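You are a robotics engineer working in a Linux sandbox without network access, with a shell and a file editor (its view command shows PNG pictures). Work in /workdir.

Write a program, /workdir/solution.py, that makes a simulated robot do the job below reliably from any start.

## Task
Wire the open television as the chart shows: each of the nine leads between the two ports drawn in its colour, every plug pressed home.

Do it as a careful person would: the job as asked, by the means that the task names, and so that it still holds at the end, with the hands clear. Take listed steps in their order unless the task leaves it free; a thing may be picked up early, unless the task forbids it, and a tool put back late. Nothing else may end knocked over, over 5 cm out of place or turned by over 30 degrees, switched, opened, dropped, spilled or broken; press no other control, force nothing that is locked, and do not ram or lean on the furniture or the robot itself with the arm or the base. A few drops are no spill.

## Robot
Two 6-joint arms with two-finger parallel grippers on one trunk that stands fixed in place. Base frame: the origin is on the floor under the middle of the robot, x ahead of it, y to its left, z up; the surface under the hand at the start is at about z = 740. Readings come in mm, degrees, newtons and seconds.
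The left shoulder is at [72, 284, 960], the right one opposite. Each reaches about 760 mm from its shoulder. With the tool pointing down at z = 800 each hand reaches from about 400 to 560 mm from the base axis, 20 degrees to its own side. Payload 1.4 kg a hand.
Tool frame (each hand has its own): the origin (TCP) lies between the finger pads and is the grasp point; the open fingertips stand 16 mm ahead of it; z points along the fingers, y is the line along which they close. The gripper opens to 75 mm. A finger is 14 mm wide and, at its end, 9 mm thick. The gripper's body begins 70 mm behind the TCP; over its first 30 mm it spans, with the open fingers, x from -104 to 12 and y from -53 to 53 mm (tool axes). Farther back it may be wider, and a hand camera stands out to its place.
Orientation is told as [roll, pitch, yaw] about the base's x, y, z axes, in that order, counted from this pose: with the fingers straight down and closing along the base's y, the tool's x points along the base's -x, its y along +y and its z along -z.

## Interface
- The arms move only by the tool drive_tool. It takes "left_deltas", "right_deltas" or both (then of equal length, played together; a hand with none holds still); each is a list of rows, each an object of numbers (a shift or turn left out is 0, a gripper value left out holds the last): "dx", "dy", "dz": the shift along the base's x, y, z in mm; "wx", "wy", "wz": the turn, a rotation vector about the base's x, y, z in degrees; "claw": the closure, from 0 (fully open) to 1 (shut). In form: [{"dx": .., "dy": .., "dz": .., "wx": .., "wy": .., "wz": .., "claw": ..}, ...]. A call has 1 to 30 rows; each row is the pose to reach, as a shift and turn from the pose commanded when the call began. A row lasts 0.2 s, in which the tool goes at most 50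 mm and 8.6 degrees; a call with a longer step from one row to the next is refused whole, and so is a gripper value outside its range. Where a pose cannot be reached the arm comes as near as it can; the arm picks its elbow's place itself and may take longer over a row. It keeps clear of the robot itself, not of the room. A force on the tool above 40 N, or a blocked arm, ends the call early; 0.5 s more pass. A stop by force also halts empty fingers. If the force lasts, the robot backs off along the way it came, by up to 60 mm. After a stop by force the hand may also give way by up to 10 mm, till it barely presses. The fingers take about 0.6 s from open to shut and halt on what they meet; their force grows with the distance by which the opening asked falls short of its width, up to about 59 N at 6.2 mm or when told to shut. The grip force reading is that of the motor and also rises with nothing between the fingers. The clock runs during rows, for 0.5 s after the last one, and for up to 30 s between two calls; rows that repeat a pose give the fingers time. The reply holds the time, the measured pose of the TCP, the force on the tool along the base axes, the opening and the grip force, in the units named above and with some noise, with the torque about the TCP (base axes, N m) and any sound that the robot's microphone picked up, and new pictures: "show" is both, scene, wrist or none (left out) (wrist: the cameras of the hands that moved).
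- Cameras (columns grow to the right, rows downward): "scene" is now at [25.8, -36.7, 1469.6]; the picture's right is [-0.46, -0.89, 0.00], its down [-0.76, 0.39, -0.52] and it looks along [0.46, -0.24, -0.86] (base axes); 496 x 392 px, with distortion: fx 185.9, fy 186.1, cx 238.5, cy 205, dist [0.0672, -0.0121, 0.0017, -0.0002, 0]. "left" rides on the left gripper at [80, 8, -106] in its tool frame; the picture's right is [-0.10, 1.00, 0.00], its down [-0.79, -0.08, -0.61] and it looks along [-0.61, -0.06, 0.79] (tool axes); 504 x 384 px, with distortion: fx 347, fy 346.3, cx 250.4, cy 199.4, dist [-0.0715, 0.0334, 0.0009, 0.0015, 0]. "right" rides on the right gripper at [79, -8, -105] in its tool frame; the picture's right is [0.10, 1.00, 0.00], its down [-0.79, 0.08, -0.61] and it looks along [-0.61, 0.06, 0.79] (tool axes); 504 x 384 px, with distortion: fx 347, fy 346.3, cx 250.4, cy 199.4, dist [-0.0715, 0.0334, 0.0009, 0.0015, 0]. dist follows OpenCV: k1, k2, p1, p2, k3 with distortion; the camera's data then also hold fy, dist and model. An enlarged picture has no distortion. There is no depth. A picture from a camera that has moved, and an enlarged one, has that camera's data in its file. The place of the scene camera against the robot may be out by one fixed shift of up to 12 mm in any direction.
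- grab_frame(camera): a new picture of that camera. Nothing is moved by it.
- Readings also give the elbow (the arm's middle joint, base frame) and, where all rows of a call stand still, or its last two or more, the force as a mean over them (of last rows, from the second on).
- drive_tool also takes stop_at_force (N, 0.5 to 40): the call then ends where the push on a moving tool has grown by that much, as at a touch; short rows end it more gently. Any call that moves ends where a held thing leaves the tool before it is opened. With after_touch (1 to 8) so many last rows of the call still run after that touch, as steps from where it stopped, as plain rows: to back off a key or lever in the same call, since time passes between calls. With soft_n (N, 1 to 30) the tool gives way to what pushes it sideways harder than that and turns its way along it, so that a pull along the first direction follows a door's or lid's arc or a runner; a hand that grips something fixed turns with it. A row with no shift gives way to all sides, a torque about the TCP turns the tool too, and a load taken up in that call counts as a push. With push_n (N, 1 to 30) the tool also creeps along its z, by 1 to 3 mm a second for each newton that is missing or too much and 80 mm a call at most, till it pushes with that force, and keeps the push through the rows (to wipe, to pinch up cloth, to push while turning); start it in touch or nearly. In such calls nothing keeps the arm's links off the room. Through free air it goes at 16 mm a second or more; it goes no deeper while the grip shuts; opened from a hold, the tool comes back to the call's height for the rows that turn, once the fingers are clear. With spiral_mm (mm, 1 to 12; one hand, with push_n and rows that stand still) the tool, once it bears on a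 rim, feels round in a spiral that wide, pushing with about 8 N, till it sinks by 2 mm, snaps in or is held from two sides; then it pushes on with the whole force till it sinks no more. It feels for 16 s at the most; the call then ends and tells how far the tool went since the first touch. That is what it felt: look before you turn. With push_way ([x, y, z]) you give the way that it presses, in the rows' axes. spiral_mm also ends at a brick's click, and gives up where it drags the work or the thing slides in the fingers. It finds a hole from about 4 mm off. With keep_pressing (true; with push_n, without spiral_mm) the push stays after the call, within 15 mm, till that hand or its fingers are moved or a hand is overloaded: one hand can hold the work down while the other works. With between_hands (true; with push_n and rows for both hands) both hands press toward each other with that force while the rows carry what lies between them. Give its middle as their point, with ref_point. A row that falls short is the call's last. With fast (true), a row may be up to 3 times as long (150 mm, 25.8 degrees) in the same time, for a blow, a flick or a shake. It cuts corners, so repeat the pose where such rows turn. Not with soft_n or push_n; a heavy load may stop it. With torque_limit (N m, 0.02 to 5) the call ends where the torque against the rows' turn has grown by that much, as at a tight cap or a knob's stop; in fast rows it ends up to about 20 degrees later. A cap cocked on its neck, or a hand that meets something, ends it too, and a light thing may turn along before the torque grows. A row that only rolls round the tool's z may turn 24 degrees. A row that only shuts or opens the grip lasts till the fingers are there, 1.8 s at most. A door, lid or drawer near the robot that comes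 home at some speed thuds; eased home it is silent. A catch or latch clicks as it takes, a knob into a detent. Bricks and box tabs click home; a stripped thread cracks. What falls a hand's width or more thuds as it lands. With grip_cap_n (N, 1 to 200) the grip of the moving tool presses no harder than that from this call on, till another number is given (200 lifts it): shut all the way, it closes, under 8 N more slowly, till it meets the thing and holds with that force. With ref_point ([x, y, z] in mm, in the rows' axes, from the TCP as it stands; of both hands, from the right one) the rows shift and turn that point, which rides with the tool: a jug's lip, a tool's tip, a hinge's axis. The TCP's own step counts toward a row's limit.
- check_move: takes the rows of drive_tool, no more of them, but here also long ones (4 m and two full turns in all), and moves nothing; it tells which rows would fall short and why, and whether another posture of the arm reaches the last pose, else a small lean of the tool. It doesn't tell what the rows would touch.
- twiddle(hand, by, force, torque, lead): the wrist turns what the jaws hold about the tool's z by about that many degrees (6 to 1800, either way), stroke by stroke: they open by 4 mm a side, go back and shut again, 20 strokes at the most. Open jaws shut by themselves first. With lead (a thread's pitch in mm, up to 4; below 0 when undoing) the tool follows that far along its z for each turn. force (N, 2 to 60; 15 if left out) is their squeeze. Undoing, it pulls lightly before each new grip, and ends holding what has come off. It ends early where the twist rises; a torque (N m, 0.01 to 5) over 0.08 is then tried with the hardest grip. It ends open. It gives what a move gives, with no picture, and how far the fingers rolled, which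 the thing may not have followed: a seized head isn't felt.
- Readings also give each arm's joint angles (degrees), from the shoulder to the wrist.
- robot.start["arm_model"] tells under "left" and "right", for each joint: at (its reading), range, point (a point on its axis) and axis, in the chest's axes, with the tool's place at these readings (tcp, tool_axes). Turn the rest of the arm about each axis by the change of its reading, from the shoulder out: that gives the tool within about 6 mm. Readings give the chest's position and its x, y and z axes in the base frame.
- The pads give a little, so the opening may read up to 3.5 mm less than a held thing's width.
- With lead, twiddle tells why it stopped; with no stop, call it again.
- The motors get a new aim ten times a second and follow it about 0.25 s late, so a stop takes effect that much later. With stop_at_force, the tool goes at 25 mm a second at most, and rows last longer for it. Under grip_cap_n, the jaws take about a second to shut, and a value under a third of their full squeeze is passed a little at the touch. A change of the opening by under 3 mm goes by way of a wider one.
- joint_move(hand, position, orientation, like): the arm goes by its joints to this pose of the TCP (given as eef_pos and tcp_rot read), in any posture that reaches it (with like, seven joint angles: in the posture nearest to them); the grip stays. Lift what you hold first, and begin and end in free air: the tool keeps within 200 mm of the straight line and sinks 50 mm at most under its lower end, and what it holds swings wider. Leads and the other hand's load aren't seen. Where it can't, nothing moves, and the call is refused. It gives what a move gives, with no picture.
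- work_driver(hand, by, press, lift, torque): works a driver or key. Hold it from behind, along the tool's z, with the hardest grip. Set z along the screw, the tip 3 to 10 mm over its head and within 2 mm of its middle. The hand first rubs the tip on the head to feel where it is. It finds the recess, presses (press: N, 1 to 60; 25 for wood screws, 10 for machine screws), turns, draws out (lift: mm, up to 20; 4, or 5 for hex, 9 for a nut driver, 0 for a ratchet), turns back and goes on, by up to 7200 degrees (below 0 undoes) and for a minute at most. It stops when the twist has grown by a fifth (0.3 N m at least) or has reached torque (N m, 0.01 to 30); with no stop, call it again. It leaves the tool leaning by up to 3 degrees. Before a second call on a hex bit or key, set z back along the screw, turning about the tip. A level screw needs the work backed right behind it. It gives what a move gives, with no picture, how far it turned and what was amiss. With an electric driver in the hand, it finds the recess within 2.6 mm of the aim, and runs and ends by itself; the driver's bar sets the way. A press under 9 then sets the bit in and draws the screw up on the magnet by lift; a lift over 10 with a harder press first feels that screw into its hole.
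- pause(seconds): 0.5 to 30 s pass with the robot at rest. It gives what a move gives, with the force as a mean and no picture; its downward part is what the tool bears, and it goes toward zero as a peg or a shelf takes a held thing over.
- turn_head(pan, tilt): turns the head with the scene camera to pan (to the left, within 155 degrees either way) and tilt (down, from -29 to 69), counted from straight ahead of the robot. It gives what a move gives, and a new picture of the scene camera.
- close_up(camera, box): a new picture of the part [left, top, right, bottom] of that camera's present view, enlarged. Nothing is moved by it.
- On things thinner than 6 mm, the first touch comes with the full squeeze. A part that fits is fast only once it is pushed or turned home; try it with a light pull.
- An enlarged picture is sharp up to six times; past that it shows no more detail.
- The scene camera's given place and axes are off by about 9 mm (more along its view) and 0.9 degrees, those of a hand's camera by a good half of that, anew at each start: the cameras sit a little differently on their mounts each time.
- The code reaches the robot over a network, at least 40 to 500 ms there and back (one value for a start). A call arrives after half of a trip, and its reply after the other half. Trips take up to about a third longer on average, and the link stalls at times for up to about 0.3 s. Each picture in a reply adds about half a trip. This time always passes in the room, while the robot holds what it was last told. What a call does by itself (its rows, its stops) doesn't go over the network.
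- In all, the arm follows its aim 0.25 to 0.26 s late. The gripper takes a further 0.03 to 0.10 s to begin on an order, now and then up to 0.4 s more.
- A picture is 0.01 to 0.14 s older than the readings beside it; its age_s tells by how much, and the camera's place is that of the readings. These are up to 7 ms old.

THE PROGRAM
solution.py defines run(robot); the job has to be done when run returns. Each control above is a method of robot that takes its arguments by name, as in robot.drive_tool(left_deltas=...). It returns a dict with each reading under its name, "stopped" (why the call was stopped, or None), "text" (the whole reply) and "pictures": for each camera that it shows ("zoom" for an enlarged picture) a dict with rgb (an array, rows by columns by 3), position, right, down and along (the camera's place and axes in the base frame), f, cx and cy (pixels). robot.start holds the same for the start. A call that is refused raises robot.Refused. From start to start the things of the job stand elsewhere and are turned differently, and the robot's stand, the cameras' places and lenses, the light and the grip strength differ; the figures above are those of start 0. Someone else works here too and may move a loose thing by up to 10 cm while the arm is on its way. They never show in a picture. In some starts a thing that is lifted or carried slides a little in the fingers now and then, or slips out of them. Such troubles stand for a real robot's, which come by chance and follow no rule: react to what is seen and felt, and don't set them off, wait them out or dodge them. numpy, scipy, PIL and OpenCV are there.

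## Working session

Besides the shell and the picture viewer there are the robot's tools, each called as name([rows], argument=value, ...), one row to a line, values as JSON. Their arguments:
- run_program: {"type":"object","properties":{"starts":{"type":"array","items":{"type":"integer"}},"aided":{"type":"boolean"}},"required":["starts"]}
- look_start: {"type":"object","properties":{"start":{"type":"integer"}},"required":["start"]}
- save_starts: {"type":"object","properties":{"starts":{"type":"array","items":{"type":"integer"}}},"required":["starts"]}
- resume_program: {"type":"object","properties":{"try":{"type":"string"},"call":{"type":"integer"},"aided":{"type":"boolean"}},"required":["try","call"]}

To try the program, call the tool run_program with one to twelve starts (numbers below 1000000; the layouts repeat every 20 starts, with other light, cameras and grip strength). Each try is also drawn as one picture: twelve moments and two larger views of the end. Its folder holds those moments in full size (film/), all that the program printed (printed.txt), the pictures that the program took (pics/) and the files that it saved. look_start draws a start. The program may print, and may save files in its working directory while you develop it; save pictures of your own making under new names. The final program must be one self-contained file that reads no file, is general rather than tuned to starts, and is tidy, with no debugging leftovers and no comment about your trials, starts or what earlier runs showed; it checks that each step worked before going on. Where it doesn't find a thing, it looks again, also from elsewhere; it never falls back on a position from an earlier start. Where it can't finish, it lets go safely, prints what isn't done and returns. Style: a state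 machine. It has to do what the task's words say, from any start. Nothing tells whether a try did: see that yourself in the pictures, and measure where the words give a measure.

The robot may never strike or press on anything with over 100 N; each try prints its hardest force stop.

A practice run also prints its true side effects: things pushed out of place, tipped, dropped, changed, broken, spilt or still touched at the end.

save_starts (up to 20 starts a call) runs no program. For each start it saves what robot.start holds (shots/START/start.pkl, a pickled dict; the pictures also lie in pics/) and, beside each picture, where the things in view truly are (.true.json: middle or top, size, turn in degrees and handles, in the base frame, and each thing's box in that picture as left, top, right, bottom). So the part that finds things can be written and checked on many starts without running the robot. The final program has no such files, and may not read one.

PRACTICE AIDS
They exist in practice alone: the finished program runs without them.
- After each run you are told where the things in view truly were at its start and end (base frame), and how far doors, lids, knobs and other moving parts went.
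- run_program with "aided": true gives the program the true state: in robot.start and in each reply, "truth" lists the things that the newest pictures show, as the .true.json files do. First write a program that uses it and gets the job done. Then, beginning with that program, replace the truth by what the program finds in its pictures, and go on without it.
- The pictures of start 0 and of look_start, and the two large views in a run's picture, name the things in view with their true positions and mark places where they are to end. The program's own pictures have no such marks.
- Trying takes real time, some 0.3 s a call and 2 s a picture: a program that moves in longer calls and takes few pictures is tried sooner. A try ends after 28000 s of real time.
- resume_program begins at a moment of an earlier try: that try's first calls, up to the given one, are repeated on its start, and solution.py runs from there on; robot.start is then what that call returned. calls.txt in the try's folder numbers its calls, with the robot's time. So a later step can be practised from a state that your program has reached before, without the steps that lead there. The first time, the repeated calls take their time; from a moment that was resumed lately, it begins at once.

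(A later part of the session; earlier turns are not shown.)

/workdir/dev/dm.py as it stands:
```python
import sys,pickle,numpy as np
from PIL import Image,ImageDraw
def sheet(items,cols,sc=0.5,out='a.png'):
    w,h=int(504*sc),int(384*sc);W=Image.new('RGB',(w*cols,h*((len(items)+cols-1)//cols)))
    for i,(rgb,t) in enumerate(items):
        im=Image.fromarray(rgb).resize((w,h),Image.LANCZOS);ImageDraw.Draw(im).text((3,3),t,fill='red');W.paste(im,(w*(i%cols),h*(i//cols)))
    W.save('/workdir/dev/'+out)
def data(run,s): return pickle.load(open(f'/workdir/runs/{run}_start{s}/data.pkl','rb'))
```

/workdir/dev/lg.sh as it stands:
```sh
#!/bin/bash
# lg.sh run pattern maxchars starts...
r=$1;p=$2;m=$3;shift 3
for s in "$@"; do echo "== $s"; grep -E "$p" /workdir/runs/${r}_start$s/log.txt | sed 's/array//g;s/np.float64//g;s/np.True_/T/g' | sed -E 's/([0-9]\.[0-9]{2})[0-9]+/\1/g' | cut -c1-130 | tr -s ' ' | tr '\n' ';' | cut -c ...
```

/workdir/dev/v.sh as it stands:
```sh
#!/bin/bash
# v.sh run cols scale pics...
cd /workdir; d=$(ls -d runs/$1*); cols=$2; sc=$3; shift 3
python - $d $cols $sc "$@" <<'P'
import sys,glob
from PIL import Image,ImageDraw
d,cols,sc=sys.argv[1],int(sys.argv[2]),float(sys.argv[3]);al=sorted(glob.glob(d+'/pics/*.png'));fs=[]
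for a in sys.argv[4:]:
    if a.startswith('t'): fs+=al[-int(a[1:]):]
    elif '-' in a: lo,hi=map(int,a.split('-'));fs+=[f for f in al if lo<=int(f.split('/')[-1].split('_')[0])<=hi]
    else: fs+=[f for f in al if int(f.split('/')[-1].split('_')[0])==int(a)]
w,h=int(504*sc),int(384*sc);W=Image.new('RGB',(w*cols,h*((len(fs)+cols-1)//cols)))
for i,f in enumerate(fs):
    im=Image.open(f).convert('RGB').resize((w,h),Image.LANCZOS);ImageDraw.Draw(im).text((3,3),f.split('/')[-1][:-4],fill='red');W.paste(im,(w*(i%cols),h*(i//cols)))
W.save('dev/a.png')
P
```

run_program(starts=[0,2,9,19], aided=true)

```text
start 0: the program ran to its end; ended at 92 s after 54 calls; force stops 0; side effects: tw blue b is still touched; picture: runs/041_start0/film.png
truly, at the start (base frame, mm): yellow lead middle [388.0, -165.0, 746.0]; yellow plug middle [275.0, -165.0, 748.0], turned -90.0 degrees; yellow plug middle [501.0, -165.0, 748.0], turned -90.0 degrees; blue lead middle [388.0, -200.0, 746.0]; blue plug middle [275.0, -200.0, 748.0], turned -90.0 degrees; blue plug middle [501.0, -200.0, 748.0], turned -90.0 degrees; brown lead middle [388.0, -235.0, 746.0]; brown plug middle [275.0, -235.0, 748.0], turned -90.0 degrees; brown plug middle [501.0, -235.0, 748.0], turned -90.0 degrees; green lead middle [388.0, -270.0, 746.0]; green plug middle [275.0, -270.0, 748.0], turned -90.0 degrees; green plug middle [501.0, -270.0, 748.0], turned -90.0 degrees; white lead middle [388.0, -305.0, 746.0]; white plug middle [275.0, -305.0, 748.0], turned -90.0 degrees; white plug middle [501.0, -305.0, 748.0], turned -90.0 degrees; pink lead middle [388.0, -340.0, 746.0]
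truly, at the end (base frame, mm): yellow lead middle [388.0, -165.0, 746.0]; yellow plug middle [275.0, -165.0, 748.0], turned -90.0 degrees; yellow plug middle [501.0, -165.0, 748.0], turned -90.0 degrees; blue lead middle [313.0, -193.0, 774.0]; blue plug middle [311.0, -85.0, 775.0], turned 178.0 degrees; blue plug middle [321.0, -284.0, 823.0], turned -180.0 degrees; brown lead middle [388.0, -235.0, 746.0]; brown plug middle [275.0, -235.0, 748.0], turned -90.0 degrees; brown plug middle [501.0, -235.0, 748.0], turned -90.0 degrees; green lead middle [388.0, -270.0, 746.0]; green plug middle [275.0, -270.0, 748.0], turned -90.0 degrees; green plug middle [501.0, -270.0, 748.0], turned -90.0 degrees; white lead middle [388.0, -305.0, 746.0]; white plug middle [275.0, -305.0, 748.0], turned -90.0 degrees; white plug middle [501.0, -305.0, 748.0], turned -90.0 degrees; pink lead middle [388.0, -340.0, 746.0]

start 2: the program ran to its end; ended at 103 s after 57 calls; force stops 0; side effects: tw blue b is still touched; picture: runs/041_start2/film.png
truly, at the start (base frame, mm): yellow lead middle [391.0, -218.0, 746.0]; yellow plug middle [278.0, -211.0, 748.0], turned -94.0 degrees; yellow plug middle [504.0, -226.0, 748.0], turned -94.0 degrees; blue lead middle [389.0, -253.0, 746.0]; blue plug middle [276.0, -246.0, 748.0], turned -94.0 degrees; blue plug middle [501.0, -261.0, 748.0], turned -94.0 degrees; brown lead middle [386.0, -288.0, 746.0]; brown plug middle [274.0, -280.0, 748.0], turned -94.0 degrees; brown plug middle [499.0, -296.0, 748.0], turned -94.0 degrees; green lead middle [384.0, -323.0, 746.0]; green plug middle [271.0, -315.0, 748.0], turned -94.0 degrees; green plug middle [497.0, -331.0, 748.0], turned -94.0 degrees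; white lead middle [382.0, -358.0, 746.0]; white plug middle [269.0, -350.0, 748.0], turned -94.0 degrees; white plug middle [494.0, -366.0, 748.0], turned -94.0 degrees; pink lead middle [379.0, -393.0, 746.0]
truly, at the end (base frame, mm): yellow lead middle [391.0, -218.0, 746.0]; yellow plug middle [278.0, -211.0, 748.0], turned -94.0 degrees; yellow plug middle [504.0, -226.0, 748.0], turned -94.0 degrees; blue lead middle [379.0, -236.0, 767.0]; blue plug middle [358.0, -134.0, 766.0], turned -170.0 degrees; blue plug middle [395.0, -297.0, 835.0], turned -176.0 degrees; brown lead middle [386.0, -288.0, 746.0]; brown plug middle [274.0, -280.0, 748.0], turned -94.0 degrees; brown plug middle [499.0, -296.0, 748.0], turned -94.0 degrees; green lead middle [384.0, -323.0, 746.0]; green plug middle [271.0, -315.0, 748.0], turned -94.0 degrees; green plug middle [497.0, -331.0, 748.0], turned -94.0 degrees; white lead middle [382.0, -358.0, 746.0]; white plug middle [269.0, -350.0, 748.0], turned -94.0 degrees; white plug middle [494.0, -366.0, 748.0], turned -94.0 degrees; pink lead middle [379.0, -393.0, 746.0]

start 9: the program ran to its end; ended at 91 s after 54 calls; force stops 0; side effects: tw green b is still touched; picture: runs/041_start9/film.png
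truly, at the start (base frame, mm): yellow lead middle [338.0, -165.0, 746.0]; yellow plug middle [225.0, -165.0, 748.0], turned -90.0 degrees; yellow plug middle [451.0, -165.0, 748.0], turned -90.0 degrees; blue lead middle [338.0, -200.0, 746.0]; blue plug middle [225.0, -200.0, 748.0], turned -90.0 degrees; blue plug middle [451.0, -200.0, 748.0], turned -90.0 degrees; brown lead middle [338.0, -235.0, 746.0]; brown plug middle [225.0, -235.0, 748.0], turned -90.0 degrees; brown plug middle [451.0, -235.0, 748.0], turned -90.0 degrees; green lead middle [338.0, -270.0, 746.0]; green plug middle [225.0, -270.0, 748.0], turned -90.0 degrees; green plug middle [451.0, -270.0, 748.0], turned -90.0 degrees; white lead middle [338.0, -305.0, 746.0]; white plug middle [225.0, -305.0, 748.0], turned -90.0 degrees; white plug middle [451.0, -305.0, 748.0], turned -90.0 degrees; pink lead middle [338.0, -340.0, 746.0]
truly, at the end (base frame, mm): yellow lead middle [338.0, -165.0, 746.0]; yellow plug middle [225.0, -165.0, 748.0], turned -90.0 degrees; yellow plug middle [451.0, -165.0, 748.0], turned -90.0 degrees; blue lead middle [338.0, -200.0, 746.0]; blue plug middle [225.0, -200.0, 748.0], turned -90.0 degrees; blue plug middle [451.0, -200.0, 748.0], turned -90.0 degrees; brown lead middle [338.0, -235.0, 746.0]; brown plug middle [225.0, -235.0, 748.0], turned -90.0 degrees; brown plug middle [451.0, -235.0, 748.0], turned -90.0 degrees; green lead middle [270.0, -182.0, 784.0]; green plug middle [254.0, -74.0, 774.0], turned -172.0 degrees; green plug middle [285.0, -273.0, 837.0], turned -178.0 degrees; white lead middle [338.0, -305.0, 746.0]; white plug middle [225.0, -305.0, 748.0], turned -90.0 degrees; white plug middle [451.0, -305.0, 748.0], turned -90.0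 degrees; pink lead middle [338.0, -340.0, 746.0]

start 19: the program ran to its end; ended at 89 s after 54 calls; force stops 0; side effects: tw blue b is still touched; picture: runs/041_start19/film.png
truly, at the start (base frame, mm): yellow lead middle [338.0, -115.0, 746.0]; yellow plug middle [225.0, -115.0, 748.0], turned -90.0 degrees; yellow plug middle [451.0, -115.0, 748.0], turned -90.0 degrees; blue lead middle [338.0, -150.0, 746.0]; blue plug middle [225.0, -150.0, 748.0], turned -90.0 degrees; blue plug middle [451.0, -150.0, 748.0], turned -90.0 degrees; brown lead middle [338.0, -185.0, 746.0]; brown plug middle [225.0, -185.0, 748.0], turned -90.0 degrees; brown plug middle [451.0, -185.0, 748.0], turned -90.0 degrees; green lead middle [338.0, -220.0, 746.0]; green plug middle [225.0, -220.0, 748.0], turned -90.0 degrees; green plug middle [451.0, -220.0, 748.0], turned -90.0 degrees; white lead middle [338.0, -255.0, 746.0]; white plug middle [225.0, -255.0, 748.0], turned -90.0 degrees; white plug middle [451.0, -255.0, 748.0], turned -90.0 degrees; pink lead middle [338.0, -290.0, 746.0]
truly, at the end (base frame, mm): yellow lead middle [338.0, -115.0, 746.0]; yellow plug middle [225.0, -115.0, 748.0], turned -90.0 degrees; yellow plug middle [451.0, -115.0, 748.0], turned -90.0 degrees; blue lead middle [303.0, -129.0, 783.0]; blue plug middle [299.0, -23.0, 775.0], turned 177.0 degrees; blue plug middle [315.0, -216.0, 839.0], turned -173.0 degrees; brown lead middle [338.0, -185.0, 746.0]; brown plug middle [225.0, -185.0, 748.0], turned -90.0 degrees; brown plug middle [451.0, -185.0, 748.0], turned -90.0 degrees; green lead middle [338.0, -220.0, 746.0]; green plug middle [225.0, -220.0, 748.0], turned -90.0 degrees; green plug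 middle [451.0, -220.0, 748.0], turned -90.0 degrees; white lead middle [338.0, -255.0, 746.0]; white plug middle [225.0, -255.0, 748.0], turned -90.0 degrees; white plug middle [451.0, -255.0, 748.0], turned -90.0 degrees; pink lead middle [338.0, -290.0, 746.0]
```

```bash
cd /workdir/dev; ./lg.sh 041 'base|found|lying|ARCH|sight' 2600 0 2 9 19; ./v.sh 041_start2 5 0.6 t15
```

```text
== 0
base [231.1 -11.5 803.8 0.5 1.1 1.5] mounts 0.83 0.91 ['pink', 'brown', 'white', 'blue', 'red', 'purple', 'yellow', 'orange';found 2.21 [([ 255., -186., -39.]), ([ 4. , -181.5, -39. ])];sight right 20 [ 21.9 9.3 -13.6 -2.8 1.4 0.3] 0.95; lying 13 [ 254.6 -184.1 -36. ] tilt 89.06 hd -0.96 moved None sh 0.99 true 90; lying 15 [ 255.6 -185.2 -34.6] tilt 88.88 hd -1.28 moved None sh 1.0 true 90; lying 17 [ 255.7 -185. -34.5] tilt 89.02 hd -1.25 moved None sh 0.99 true 90;sight right 20 [ 2.2 2.9 -2.2 -1.3 -0.4 -0.5] 1.0;ARCH dangle rear [ -1.6 -52.8 219.6] [([80.0, -80.0, 0.0], 0), ([84.0, -144.0, 185.0], 74)];ARCH (53, 195, 15) rear [ 0.3 -53.1 197.7] [([81.0, -77.0, -20.0], 2), ([85.0, -144.0, 163.0], 74)];ARCH (70, 180, 15) rear [ 1.4 -67.7 183. ] [([81.0, -75.0, -20.0], 12), ([85.0, -159.0, 148.0], 74)];ARCH (110, 150, 15) rear [ 2.4 -110.3 153.5] [([81.0, -75.0, -20.0], 11), ([87.0, -202.0, 119.0], 74)];ARCH (135, 110, 20) rear [ 2.6 -135.8 112. ] [([81.0, -75.0, -20.0], 12), ([89.0, -227.0, 78.0], 69)];ARCH (155, 65, 30) rear [ 2.5 -154.6 65.9] [([81.0, -68.0, -20.0], 5), ([90.0, -247.0, 30.0], 59)];ARCH (165, 45, 35) rear [ -1.3 -164. 46.4] [([81.0, -70.0, -20.0], 16), ([87.0, -256.0, 10.0], 55)];ARCH (172, 35, 35) rear [ -0.3 -169.6 35.8] [([80.0, -71.0, -20.0], 23), ([88.0, -262.0, -1.0], 54)];ARCH (180, 35, 35) rear [ 0.9 -178.7 35.6] [([80.0, -72.0, -21.0], 33), ([90.0, -271.0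, -1.0], 54)];ARCH (188, 35, 35) rear [ 1.3 -187.1 36.6] [([80.0, -74.0, -22.0], 44), ([90.0, -279.0, -1.0], 54)];ARCH (188, 50, 20) rear [ 0.8 -189.3 50.1] [([79.0, -74.0, -22.0], 45), ([88.0, -283.0, 15.0], 69)];ARCH (175, 70, 20) rear [ -0.2 -175.4 68.1] [([79.0, -72.0, -21.0], 30), ([87.0, -270.0, 33.0], 69)];ARCH (165, 80, 20) rear [ 0.3 -166. 78.5] [([80.0, -70.0, -20.0], 19), ([87.0, -259.0, 43.0], 69)];ARCH later rear [ 0.6 -165.2 79.2] [([80.0, -70.0, -20.0], 19), ([88.0, -259.0, 44.0], 69)];

== 2
base [314.8 -25. 785.7 -0. -0.4 5. ] mounts 0.96 0.94 ['pink', 'brown', 'white', 'blue', 'red', 'purple', 'yellow', 'orange';found 2.22 [([ -58.8, -216.2, -39. ]), ([ 187.3, -256.3, -39. ])];sight right 20 [-11.9 -11.2 0.6 1.8 2.8 -2.5] 0.96; lying 13 [ 193.8 -264.3 -40.7] tilt 90.6 hd -8.86 moved None sh 1.0 true 90; lying 16 [ 192.7 -263.6 -39.9] tilt 91.45 hd -8.73 moved None sh 0.88 true 90; lying 19 [ 192.5 -263.1 -39.7] tilt 91.38 hd -8.65 moved None sh 0.92 true 90;sight right 20 [ 8.9 -1.9 5.7 0.2 0.6 0.2] 0.99;ARCH dangle rear [ -1.6 -53.1 219.2] [([30.0, -79.0, -4.0], 14), ([52.0, -135.0, 190.0], 104)];ARCH (53, 195, 15) rear [ 1.1 -53.5 198.2] [([30.0, -75.0, -6.0], 38), ([55.0, -134.0, 169.0], 104)];ARCH (70, 180, 15) rear [ -0. -69.6 183.2] [([30.0, -74.0, -6.0], 44), ([54.0, -150.0, 154.0], 104)];ARCH (110, 150, 15) rear [ 2.3 -109.2 151.6] [([30.0, -74.0, -6.0], 42), ([56.0, -188.0, 124.0], 103)];ARCH (135, 110, 20) rear [ 2. -135.1 111.7] [([30.0, -74.0, -6.0], 40), ([58.0, -210.0, 85.0], 98)];ARCH (155, 65, 30) rear [ 0.6 -154.7 65.3] [([30.0, -76.0, -5.0], 31), ([59.0, -226.0, 38.0], 87)];ARCH (165, 45, 35) rear [ 0.2 -163.5 46.5] [([20.0, -15.0, -11.0], 85), ([59.0, -233.0, 20.0], 82)];ARCH (172, 35, 35) rear [ 0.1 -170.7 36.5] [([21.0, -20.0, -11.0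], 85), ([60.0, -239.0, 10.0], 82)];ARCH (180, 35, 35) rear [ 2. -178.7 36.1] [([24.0, -27.0, -11.0], 85), ([62.0, -247.0, 10.0], 82)];ARCH (188, 35, 35) rear [ 1.6 -187.3 37.5] [([25.0, -35.0, -11.0], 84), ([62.0, -255.0, 12.0], 81)];ARCH (188, 50, 20) rear [ 1.5 -188.1 49.9] [([26.0, -43.0, -11.0], 87), ([59.0, -262.0, 24.0], 96)];ARCH (175, 70, 20) rear [ 2. -175.8 71.5] [([26.0, -36.0, -11.0], 81), ([59.0, -250.0, 45.0], 97)];ARCH (165, 80, 20) rear [ 1.4 -165.9 78.8] [([25.0, -28.0, -10.0], 76), ([58.0, -241.0, 52.0], 97)];ARCH later rear [ 0.6 -165.2 79.1] [([25.0, -28.0, -10.0], 75), ([57.0, -240.0, 52.0], 97)];

== 9
base [220.9 -17. 767. -0.8 -1.7 1.2] mounts 0.96 1.0 ['pink', 'brown', 'white', 'blue', 'red', 'purple', 'yellow', 'orange',;found 2.13 [([ 241.5, -256.5, -39. ]), ([ -3.5, -252. , -39. ])];sight right 20 [-9.3 1.3 17.6 1.8 -4.2 -1.3] 0.89; lying 13 [ 250.1 -255.9 -50.5] tilt 91.23 hd -1.47 moved None sh 1.0 true 90; lying 15 [ 246.9 -256.2 -48.6] tilt 90.94 hd -1.77 moved None sh 0.99 true 90; lying 17 [ 246.8 -256.2 -48.8] tilt 90.76 hd -1.73 moved None sh 0.99 true 90;sight right 20 [-1. -1.8 -0.8 1.2 -0.3 0.6] 0.95;ARCH dangle rear [ 0.2 -53.8 219.4] [([39.0, -70.0, 31.0], 2), ([57.0, -134.0, 216.0], 75)];ARCH (53, 195, 15) rear [ -0.1 -53.2 196.3] [([39.0, -66.0, 13.0], 7), ([56.0, -134.0, 193.0], 75)];ARCH (70, 180, 15) rear [ 0.6 -69.7 181. ] [([38.0, -64.0, 13.0], 17), ([56.0, -150.0, 177.0], 75)];ARCH (110, 150, 15) rear [ -0.3 -110. 150.9] [([38.0, -64.0, 13.0], 15), ([56.0, -191.0, 147.0], 75)];ARCH (135, 110, 20) rear [ 0.5 -135.7 111.2] [([38.0, -64.0, 13.0], 16), ([56.0, -216.0, 105.0], 71)];ARCH (155, 65, 30) rear [ 0.6 -155.6 65.5] [([33.0, -27.0, 7.0], 89), ([55.0, -235.0, 56.0], 60)];ARCH (165, 45, 35) rear [ -1. -163.5 45.4] [([32.0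, -28.0, 7.0], 87), ([53.0, -243.0, 36.0], 56)];ARCH (172, 35, 35) rear [ -0.8 -171.4 36.5] [([33.0, -34.0, 6.0], 90), ([54.0, -250.0, 27.0], 55)];ARCH (180, 35, 35) rear [ 0.3 -180. 36.3] [([32.0, -42.0, 5.0], 90), ([55.0, -258.0, 27.0], 55)];ARCH (188, 35, 35) rear [ 0.7 -188.1 36.1] [([33.0, -50.0, 5.0], 90), ([55.0, -266.0, 27.0], 55)];ARCH (188, 50, 20) rear [ 1.4 -189.3 50.4] [([33.0, -56.0, 6.0], 90), ([57.0, -271.0, 45.0], 70)];ARCH (175, 70, 20) rear [ 0.6 -175.4 68.5] [([32.0, -50.0, 6.0], 90), ([56.0, -257.0, 63.0], 70)];ARCH (165, 80, 20) rear [ -0.7 -166.1 78.3] [([31.0, -44.0, 6.0], 84), ([55.0, -248.0, 72.0], 70)];ARCH later rear [ -0.4 -166. 78.5] [([31.0, -43.0, 6.0], 84), ([55.0, -248.0, 73.0], 70)];

== 19
base [227.8 27.7 779.6 -1.1 -0.1 2. ] mounts 0.96 0.99 ['pink', 'brown', 'white', 'blue', 'red', 'purple', 'yellow', 'orange';found 2.17 [([ -29. , -193.5, -39. ]), ([ 219. , -199.5, -39. ])];sight right 20 [ 9.1 -4.8 8.4 2.1 -3.4 4.3] 0.95; lying 13 [ 222.9 -193.6 -43.3] tilt 90.11 hd -2.07 moved None sh 1.0 true 90; lying 15 [ 221.7 -194.1 -42. ] tilt 90.33 hd -2.24 moved None sh 0.97 true 90; lying 17 [ 221.4 -193.7 -41.7] tilt 90.36 hd -2.22 moved None sh 1.0 true 90;sight right 20 [-3.6 1.1 -3.4 2.1 -0.8 0.4] 0.99;ARCH dangle rear [ 0.2 -53.8 219.8] [([72.0, -56.0, 20.0], 1), ([75.0, -126.0, 205.0], 76)];ARCH (53, 195, 15) rear [ -0.8 -53.5 196.8] [([71.0, -53.0, 1.0], 4), ([75.0, -126.0, 182.0], 76)];ARCH (70, 180, 15) rear [ -1.2 -69.2 179.9] [([72.0, -50.0, 1.0], 16), ([74.0, -142.0, 165.0], 76)];ARCH (110, 150, 15) rear [ -0.6 -110.3 150.8] [([72.0, -51.0, 1.0], 11), ([75.0, -184.0, 135.0], 77)];ARCH (135, 110, 20) rear [ 0.6 -134.3 111.1] [([72.0, -51.0, 1.0], 12), ([75.0, -208.0, 93.0], 72)];ARCH (155, 65, 30) rear [ -0.1 -153.8 66.2] [([71.0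, -44.0, 1.0], 8), ([75.0, -227.0, 44.0], 62)];ARCH (165, 45, 35) rear [ -1.9 -164.3 45. ] [([71.0, -46.0, 1.0], 21), ([72.0, -238.0, 21.0], 57)];ARCH (172, 35, 35) rear [ -1.2 -170.5 36.7] [([71.0, -47.0, 0.0], 29), ([73.0, -244.0, 12.0], 57)];ARCH (180, 35, 35) rear [ -0.1 -178.4 36.4] [([71.0, -48.0, -1.0], 38), ([74.0, -252.0, 11.0], 57)];ARCH (188, 35, 35) rear [ 0.7 -186.8 36.3] [([71.0, -50.0, -2.0], 51), ([73.0, -260.0, 11.0], 57)];ARCH (188, 50, 20) rear [ 2. -188.4 49.1] [([69.0, -52.0, -7.0], 90), ([77.0, -265.0, 29.0], 71)];ARCH (175, 70, 20) rear [ -0.9 -175.5 67.6] [([69.0, -52.0, -6.0], 91), ([75.0, -251.0, 47.0], 72)];ARCH (165, 80, 20) rear [ -2. -165.9 77. ] [([69.0, -52.0, -6.0], 91), ([74.0, -243.0, 58.0], 72)];ARCH later rear [ -1.7 -165.7 77.4] [([69.0, -52.0, -6.0], 91), ([74.0, -242.0, 58.0], 72)];
```

View /workdir/dev/a.png

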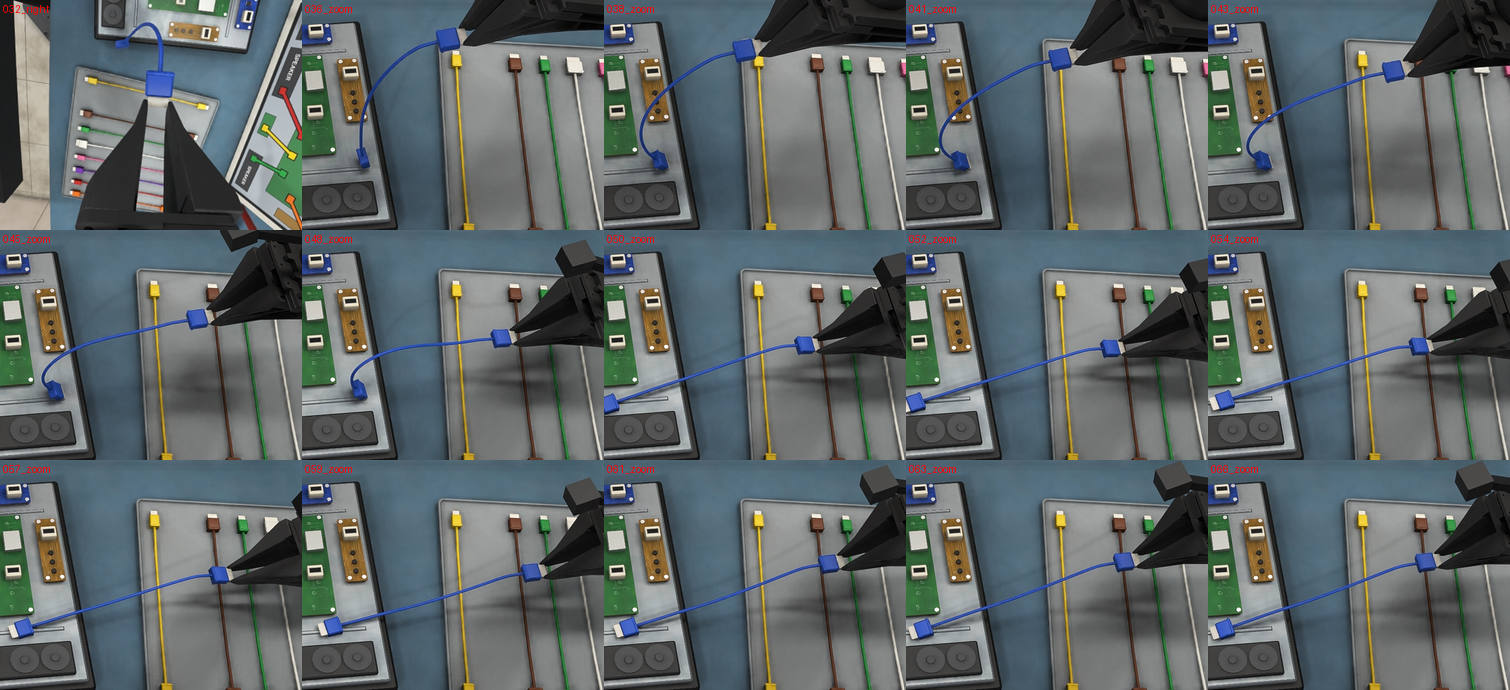

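```bash
cd /workdir/dev; grep -A22 "lying 19" ../runs/041_start2/log.txt | cut -c1-170 | tr -s ' '; python - <<'E'
from dm import sheet
from PIL import Image
import glob,numpy as np
it=[]
for s in (2,9,0,19):
    fs=sorted(glob.glob(f'/workdir/runs/041_start{s}/pics/*.png'));r=[f for f in fs if 'right' in f][-1];i=fs.index(r)
    for f in (fs[i-1],r,fs[i+1],fs[i+5]): it.append((np.array(Image.open(f).convert('RGB')),f"{s} {f[-14:]}"))
sheet(it,4,0.75)
E
```

```text
 lying 19 [ 192.5 -263.1 -39.7] tilt 91.38 hd -8.65 moved None sh 0.92 true 90
 #20 r t=42 n=9 [ 193.7 -263.3 -27.2 0.1 -0.1 -8.5] F [ 0.8 -0.3 1.6] w 30.1 
 #21 r t=43 n=5 [ 193.1 -263. -26.7 0.1 0. -8.5] F [-1.1 0.2 -0.1] w 30.1 
 #22 r t=44 n=1 [ 195. -263. -23.7 0.1 -0.1 -8.5] F [-2.5 0.4 -0.6] w 13.8 
 #23 r t=48 n=15 [ 34.3 -235.9 247.9 0.6 -4.7 -9. ] F [-0.4 -0.3 -2.6] w 13.8 
 #24 r t=51 n=12 [ 68. -153.2 240. 11.6 11.3 -89.3] F [-1.6 -0.1 -1.1] w 13.8 
sight right 20 [ 8.9 -1.9 5.7 0.2 0.6 0.2] 0.99
 #26 r t=55 n=12 [ 67.4 -151.4 208.9 11.6 11.6 -89.5] F [ 1.1 -0.1 -0.9] w 13.8 
 #27 r t=58 n=11 [ 64.4 -152. 205.9 11.8 11.5 -89.3] F [ 0.1 -0.1 -0.4] w 13.8 
ARCH dangle rear [ -1.6 -53.1 219.2] [([30.0, -79.0, -4.0], 14), ([52.0, -135.0, 190.0], 104)]
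 #29 r t=59 n=3 [ 67.1 -152.4 184.9 11.9 11.4 -89.4] F [-2.1 0.4 -0.3] w 13.8 
ARCH (53, 195, 15) rear [ 1.1 -53.5 198.2] [([30.0, -75.0, -6.0], 38), ([55.0, -134.0, 169.0], 104)]
 #31 r t=61 n=3 [ 66. -168.4 170.1 11.6 11.2 -89.4] F [0.3 0.3 0.8] w 13.8 
ARCH (70, 180, 15) rear [ -0. -69.6 183.2] [([30.0, -74.0, -6.0], 44), ([54.0, -150.0, 154.0], 104)]
 #33 r t=63 n=6 [ 68.3 -208. 138.6 11.4 11.1 -89.3] F [-3.1 1. -0.3] w 13.8 
ARCH (110, 150, 15) rear [ 2.3 -109.2 151.6] [([30.0, -74.0, -6.0], 42), ([56.0, -188.0, 124.0], 103)]
 #35 r t=65 n=6 [ 68.1 -234.2 96.2 15.3 15.1 -89. ] F [0.4 0.9 0.6] w 13.8 
ARCH (135, 110, 20) rear [ 2. -135.1 111.7] [([30.0, -74.0, -6.0], 40), ([58.0, -210.0, 85.0], 98)]
 #37 r t=67 n=6 [ 66.7 -253.8 44.6 23. 23.2 -87.8] F [-1.7 0.3 0.9] w 13.8 
ARCH (155, 65, 30) rear [ 0.6 -154.7 65.3] [([30.0, -76.0, -5.0], 31), ([59.0, -226.0, 38.0], 87)]
 #39 r t=69 n=3 [ 66.2 -262.3 23.2 27. 27.3 -87.1] F [ 1.7 0.6 -0.3] w 13.8 
ARCH (165, 45, 35) rear [ 0.2 -163.5 46.5] [([20.0, -15.0, -11.0], 85), ([59.0, -233.0, 20.0], 82)]
 #41 r t=70 n=2 [ 66.1 -269.5 13.1 27.2 27.5 -87.1] F [-2.5 1.2 1.6] w 13.8 
```

View /workdir/dev/a.png

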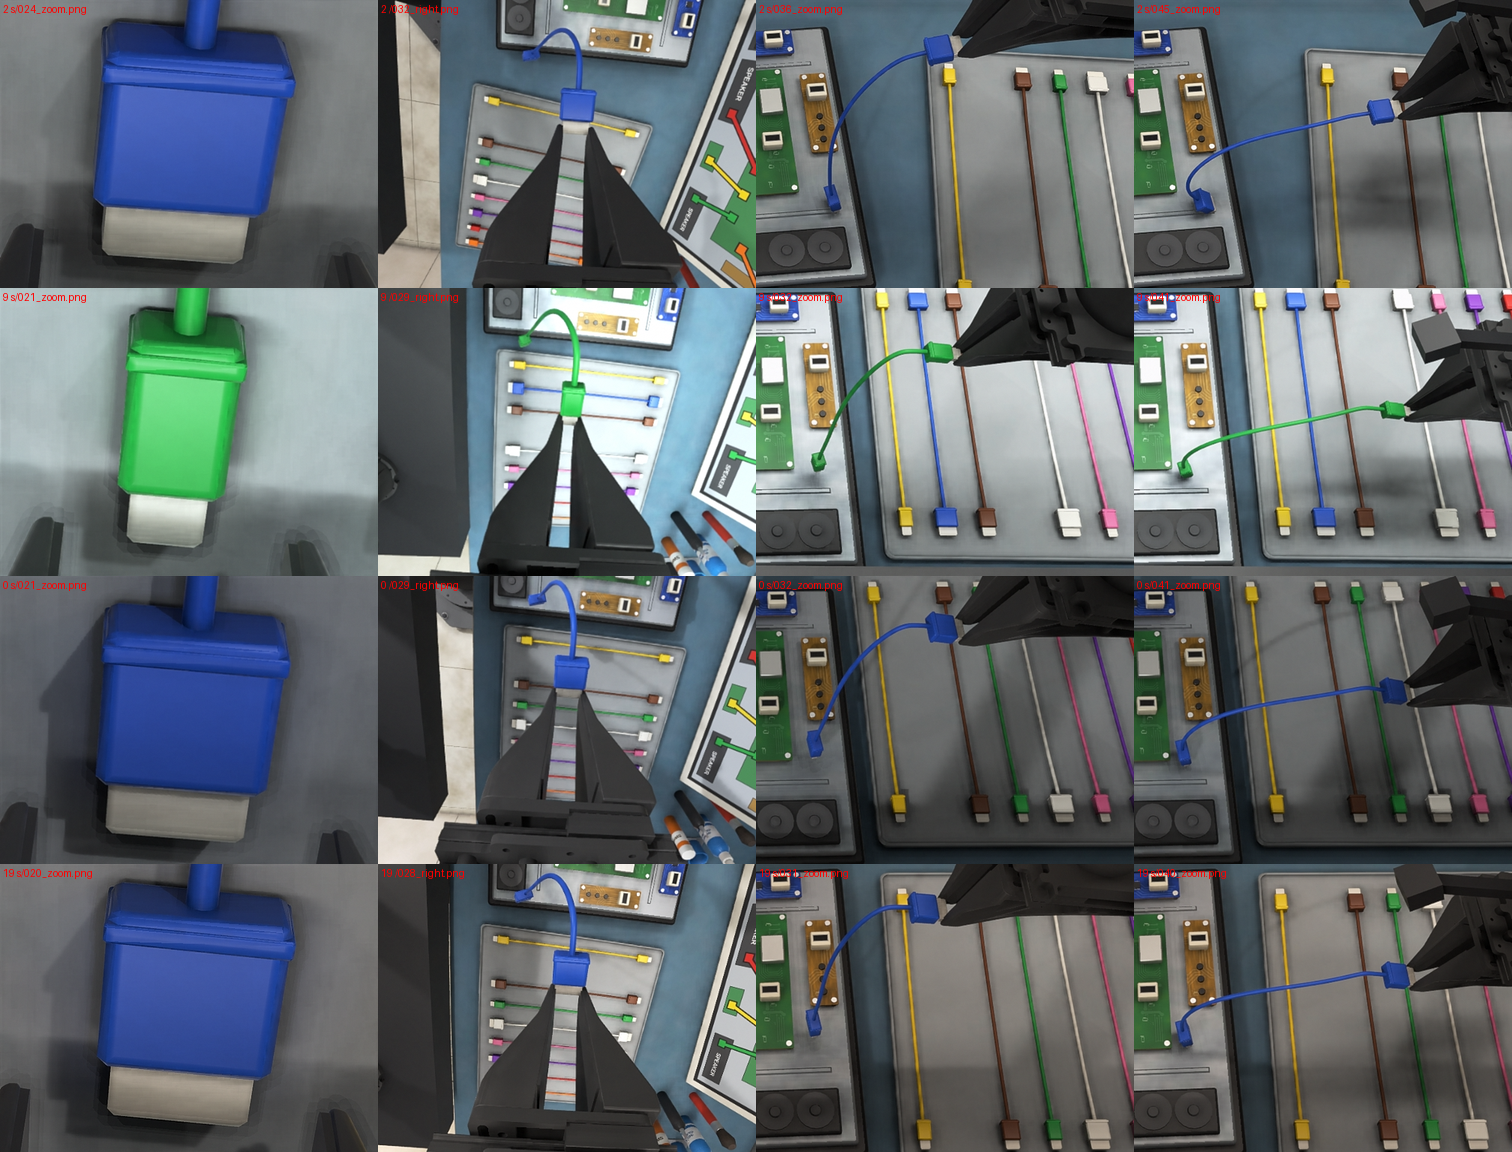

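```bash
cd /workdir/dev; for f in ../runs/041_start*/log.txt; do echo $f; grep -A3 "lying" $f | tail -4 | cut -c1-120 | tr -s ' '; done; for f in ../runs/037_start*/log.txt; do grep -B3 "^GRIP" $f | cut -c1-130 | tr -s ' '; done
```

```text
../runs/041_start0/log.txt
 lying 17 [ 255.7 -185. -34.5] tilt 89.02 hd -1.25 moved None sh 0.99 true 90
 #18 r t=35 n=9 [ 257.1 -184.9 -22.6 0.2 -0.4 -1.3] F [2.2 0.1 2.8] w 30.2 
 #19 r t=36 n=5 [ 257.5 -185.7 -21.1 -0. -0.5 -1.3] F [-2.6 0.7 0.4] w 30.2 
 #20 r t=37 n=1 [ 258.3 -185.5 -21.3 -0.1 -0.3 -1.3] F [-3. -1.3 0.7] w 13.5 
../runs/041_start19/log.txt
 lying 17 [ 221.4 -193.7 -41.7] tilt 90.36 hd -2.22 moved None sh 1.0 true 90
 #18 r t=34 n=9 [ 223.3 -193.9 -29.7 0.1 -0.3 -2.3] F [5.7 1.6 1.7] w 30.0 
 #19 r t=36 n=5 [ 222.6 -194.1 -29.6 0.1 -0.2 -2.3] F [-0.8 0. 0.1] w 30.0 
 #20 r t=37 n=1 [ 223.2 -193.1 -29.7 0.3 -0.4 -2.3] F [3. 1. 1.5] w 13.7 
../runs/041_start2/log.txt
 lying 19 [ 192.5 -263.1 -39.7] tilt 91.38 hd -8.65 moved None sh 0.92 true 90
 #20 r t=42 n=9 [ 193.7 -263.3 -27.2 0.1 -0.1 -8.5] F [ 0.8 -0.3 1.6] w 30.1 
 #21 r t=43 n=5 [ 193.1 -263. -26.7 0.1 0. -8.5] F [-1.1 0.2 -0.1] w 30.1 
 #22 r t=44 n=1 [ 195. -263. -23.7 0.1 -0.1 -8.5] F [-2.5 0.4 -0.6] w 13.8 
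../runs/041_start9/log.txt
 lying 17 [ 246.8 -256.2 -48.8] tilt 90.76 hd -1.73 moved None sh 0.99 true 90
 #18 r t=35 n=9 [ 248.1 -255.8 -35.4 -0.1 -0.2 -1.8] F [-1.2 0.2 2.2] w 23.0 
 #19 r t=36 n=5 [ 247.6 -256.1 -35.4 0.2 -0.2 -1.7] F [-0.7 0.2 1. ] w 23.0 
 #20 r t=38 n=1 [ 247.8 -255.3 -35.2 0.4 -0.3 -1.7] F [ 0.8 -0.3 0.5] w 6.7 
borne 4.571341168298773 [-6.2 -1.3 0.9]
 #15 r t=33 n=5 [ 252.2 -292.2 -21.3 0. -0.1 -0.8] F [-5.1 -0.4 1.9] w 29.9 0.1 
 #16 r t=34 n=1 [ 252.9 -293.1 -21.4 -0.2 -0.4 -0.5] F [-0.9 -1.1 0.9] w 13.8 58.5 
GRIP 13.8 18.0 H [ 2.1 1.3 11.3 126.7 -0.2 -127.6] floor -37.41523401705493 -37.18874094325663
--
borne 9.357933171693958 [ 0.2 -0.3 3.6]
 #114 r t=212 n=5 [ 258.4 -151.1 -20.5 0.1 -5.2 -1.6] F [-2.5 -0.6 0.4] w 22.6 0.0 
 #115 r t=213 n=1 [ 258.8 -150.3 -20.5 0.2 -5.4 -1.7] F [1.1 0.1 1.1] w 6.8 58.9 
GRIP 6.8 11.0 H [ 2.9 -1.2 17.1 -121. -0.1 132.9] floor -37.148934234852376 -42.38847012030331
borne 4.709010675971626 [-1. 0.3 1.4]
 #16 r t=39 n=5 [ 204.3 -326.7 -24.3 0.1 0.1 -7.1] F [0.7 0.1 0.7] w 30.3 0.3 
 #17 r t=40 n=1 [ 204.5 -326.3 -24.3 0.1 0.1 -7.1] F [0.2 0.2 0.7] w 13.8 58.1 
GRIP 13.8 18.0 H [ 0.1 -0.7 11.3 -127.4 -0.2 127.2] floor -40.32009734531144 -40.1106472523839
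--
borne 11.407643334653358 [ 1.4 -1.1 4.1]
 #115 r t=256 n=5 [ 225.8 -189.1 -22.5 0.1 0.1 -6.8] F [-9.6 -2. 1.5] w 22.6 0.1 stops so far: 1, the hardest at 40 N
 #116 r t=257 n=1 [ 226.4 -189.4 -22.7 0.2 -0.2 -6.8] F [-1.6 -0.8 0.1] w 6.7 57.8 stops so far: 1, the hardest at 40 N
GRIP 6.7 11.0 H [ 0.2 -0.4 17.8 -127. -0.3 127.3] floor -38.746488182182084 -45.029474026852654
borne 6.149911928651022 [-0.4 -0.6 1.2]
 #14 r t=29 n=5 [ 247.4 -290. -36.3 -0. -0.1 -1.9] F [-1. 0.4 0.7] w 30.1 0.0 
 #15 r t=30 n=1 [ 247.4 -290. -36.3 0.1 -0.1 -2. ] F [-0.3 -0.3 0. ] w 13.7 55.6 
GRIP 13.7 18.0 H [ 1.2 -0.1 12.6 -127.1 -0. 127.3] floor -52.28461232332812 -53.40553998538672
```

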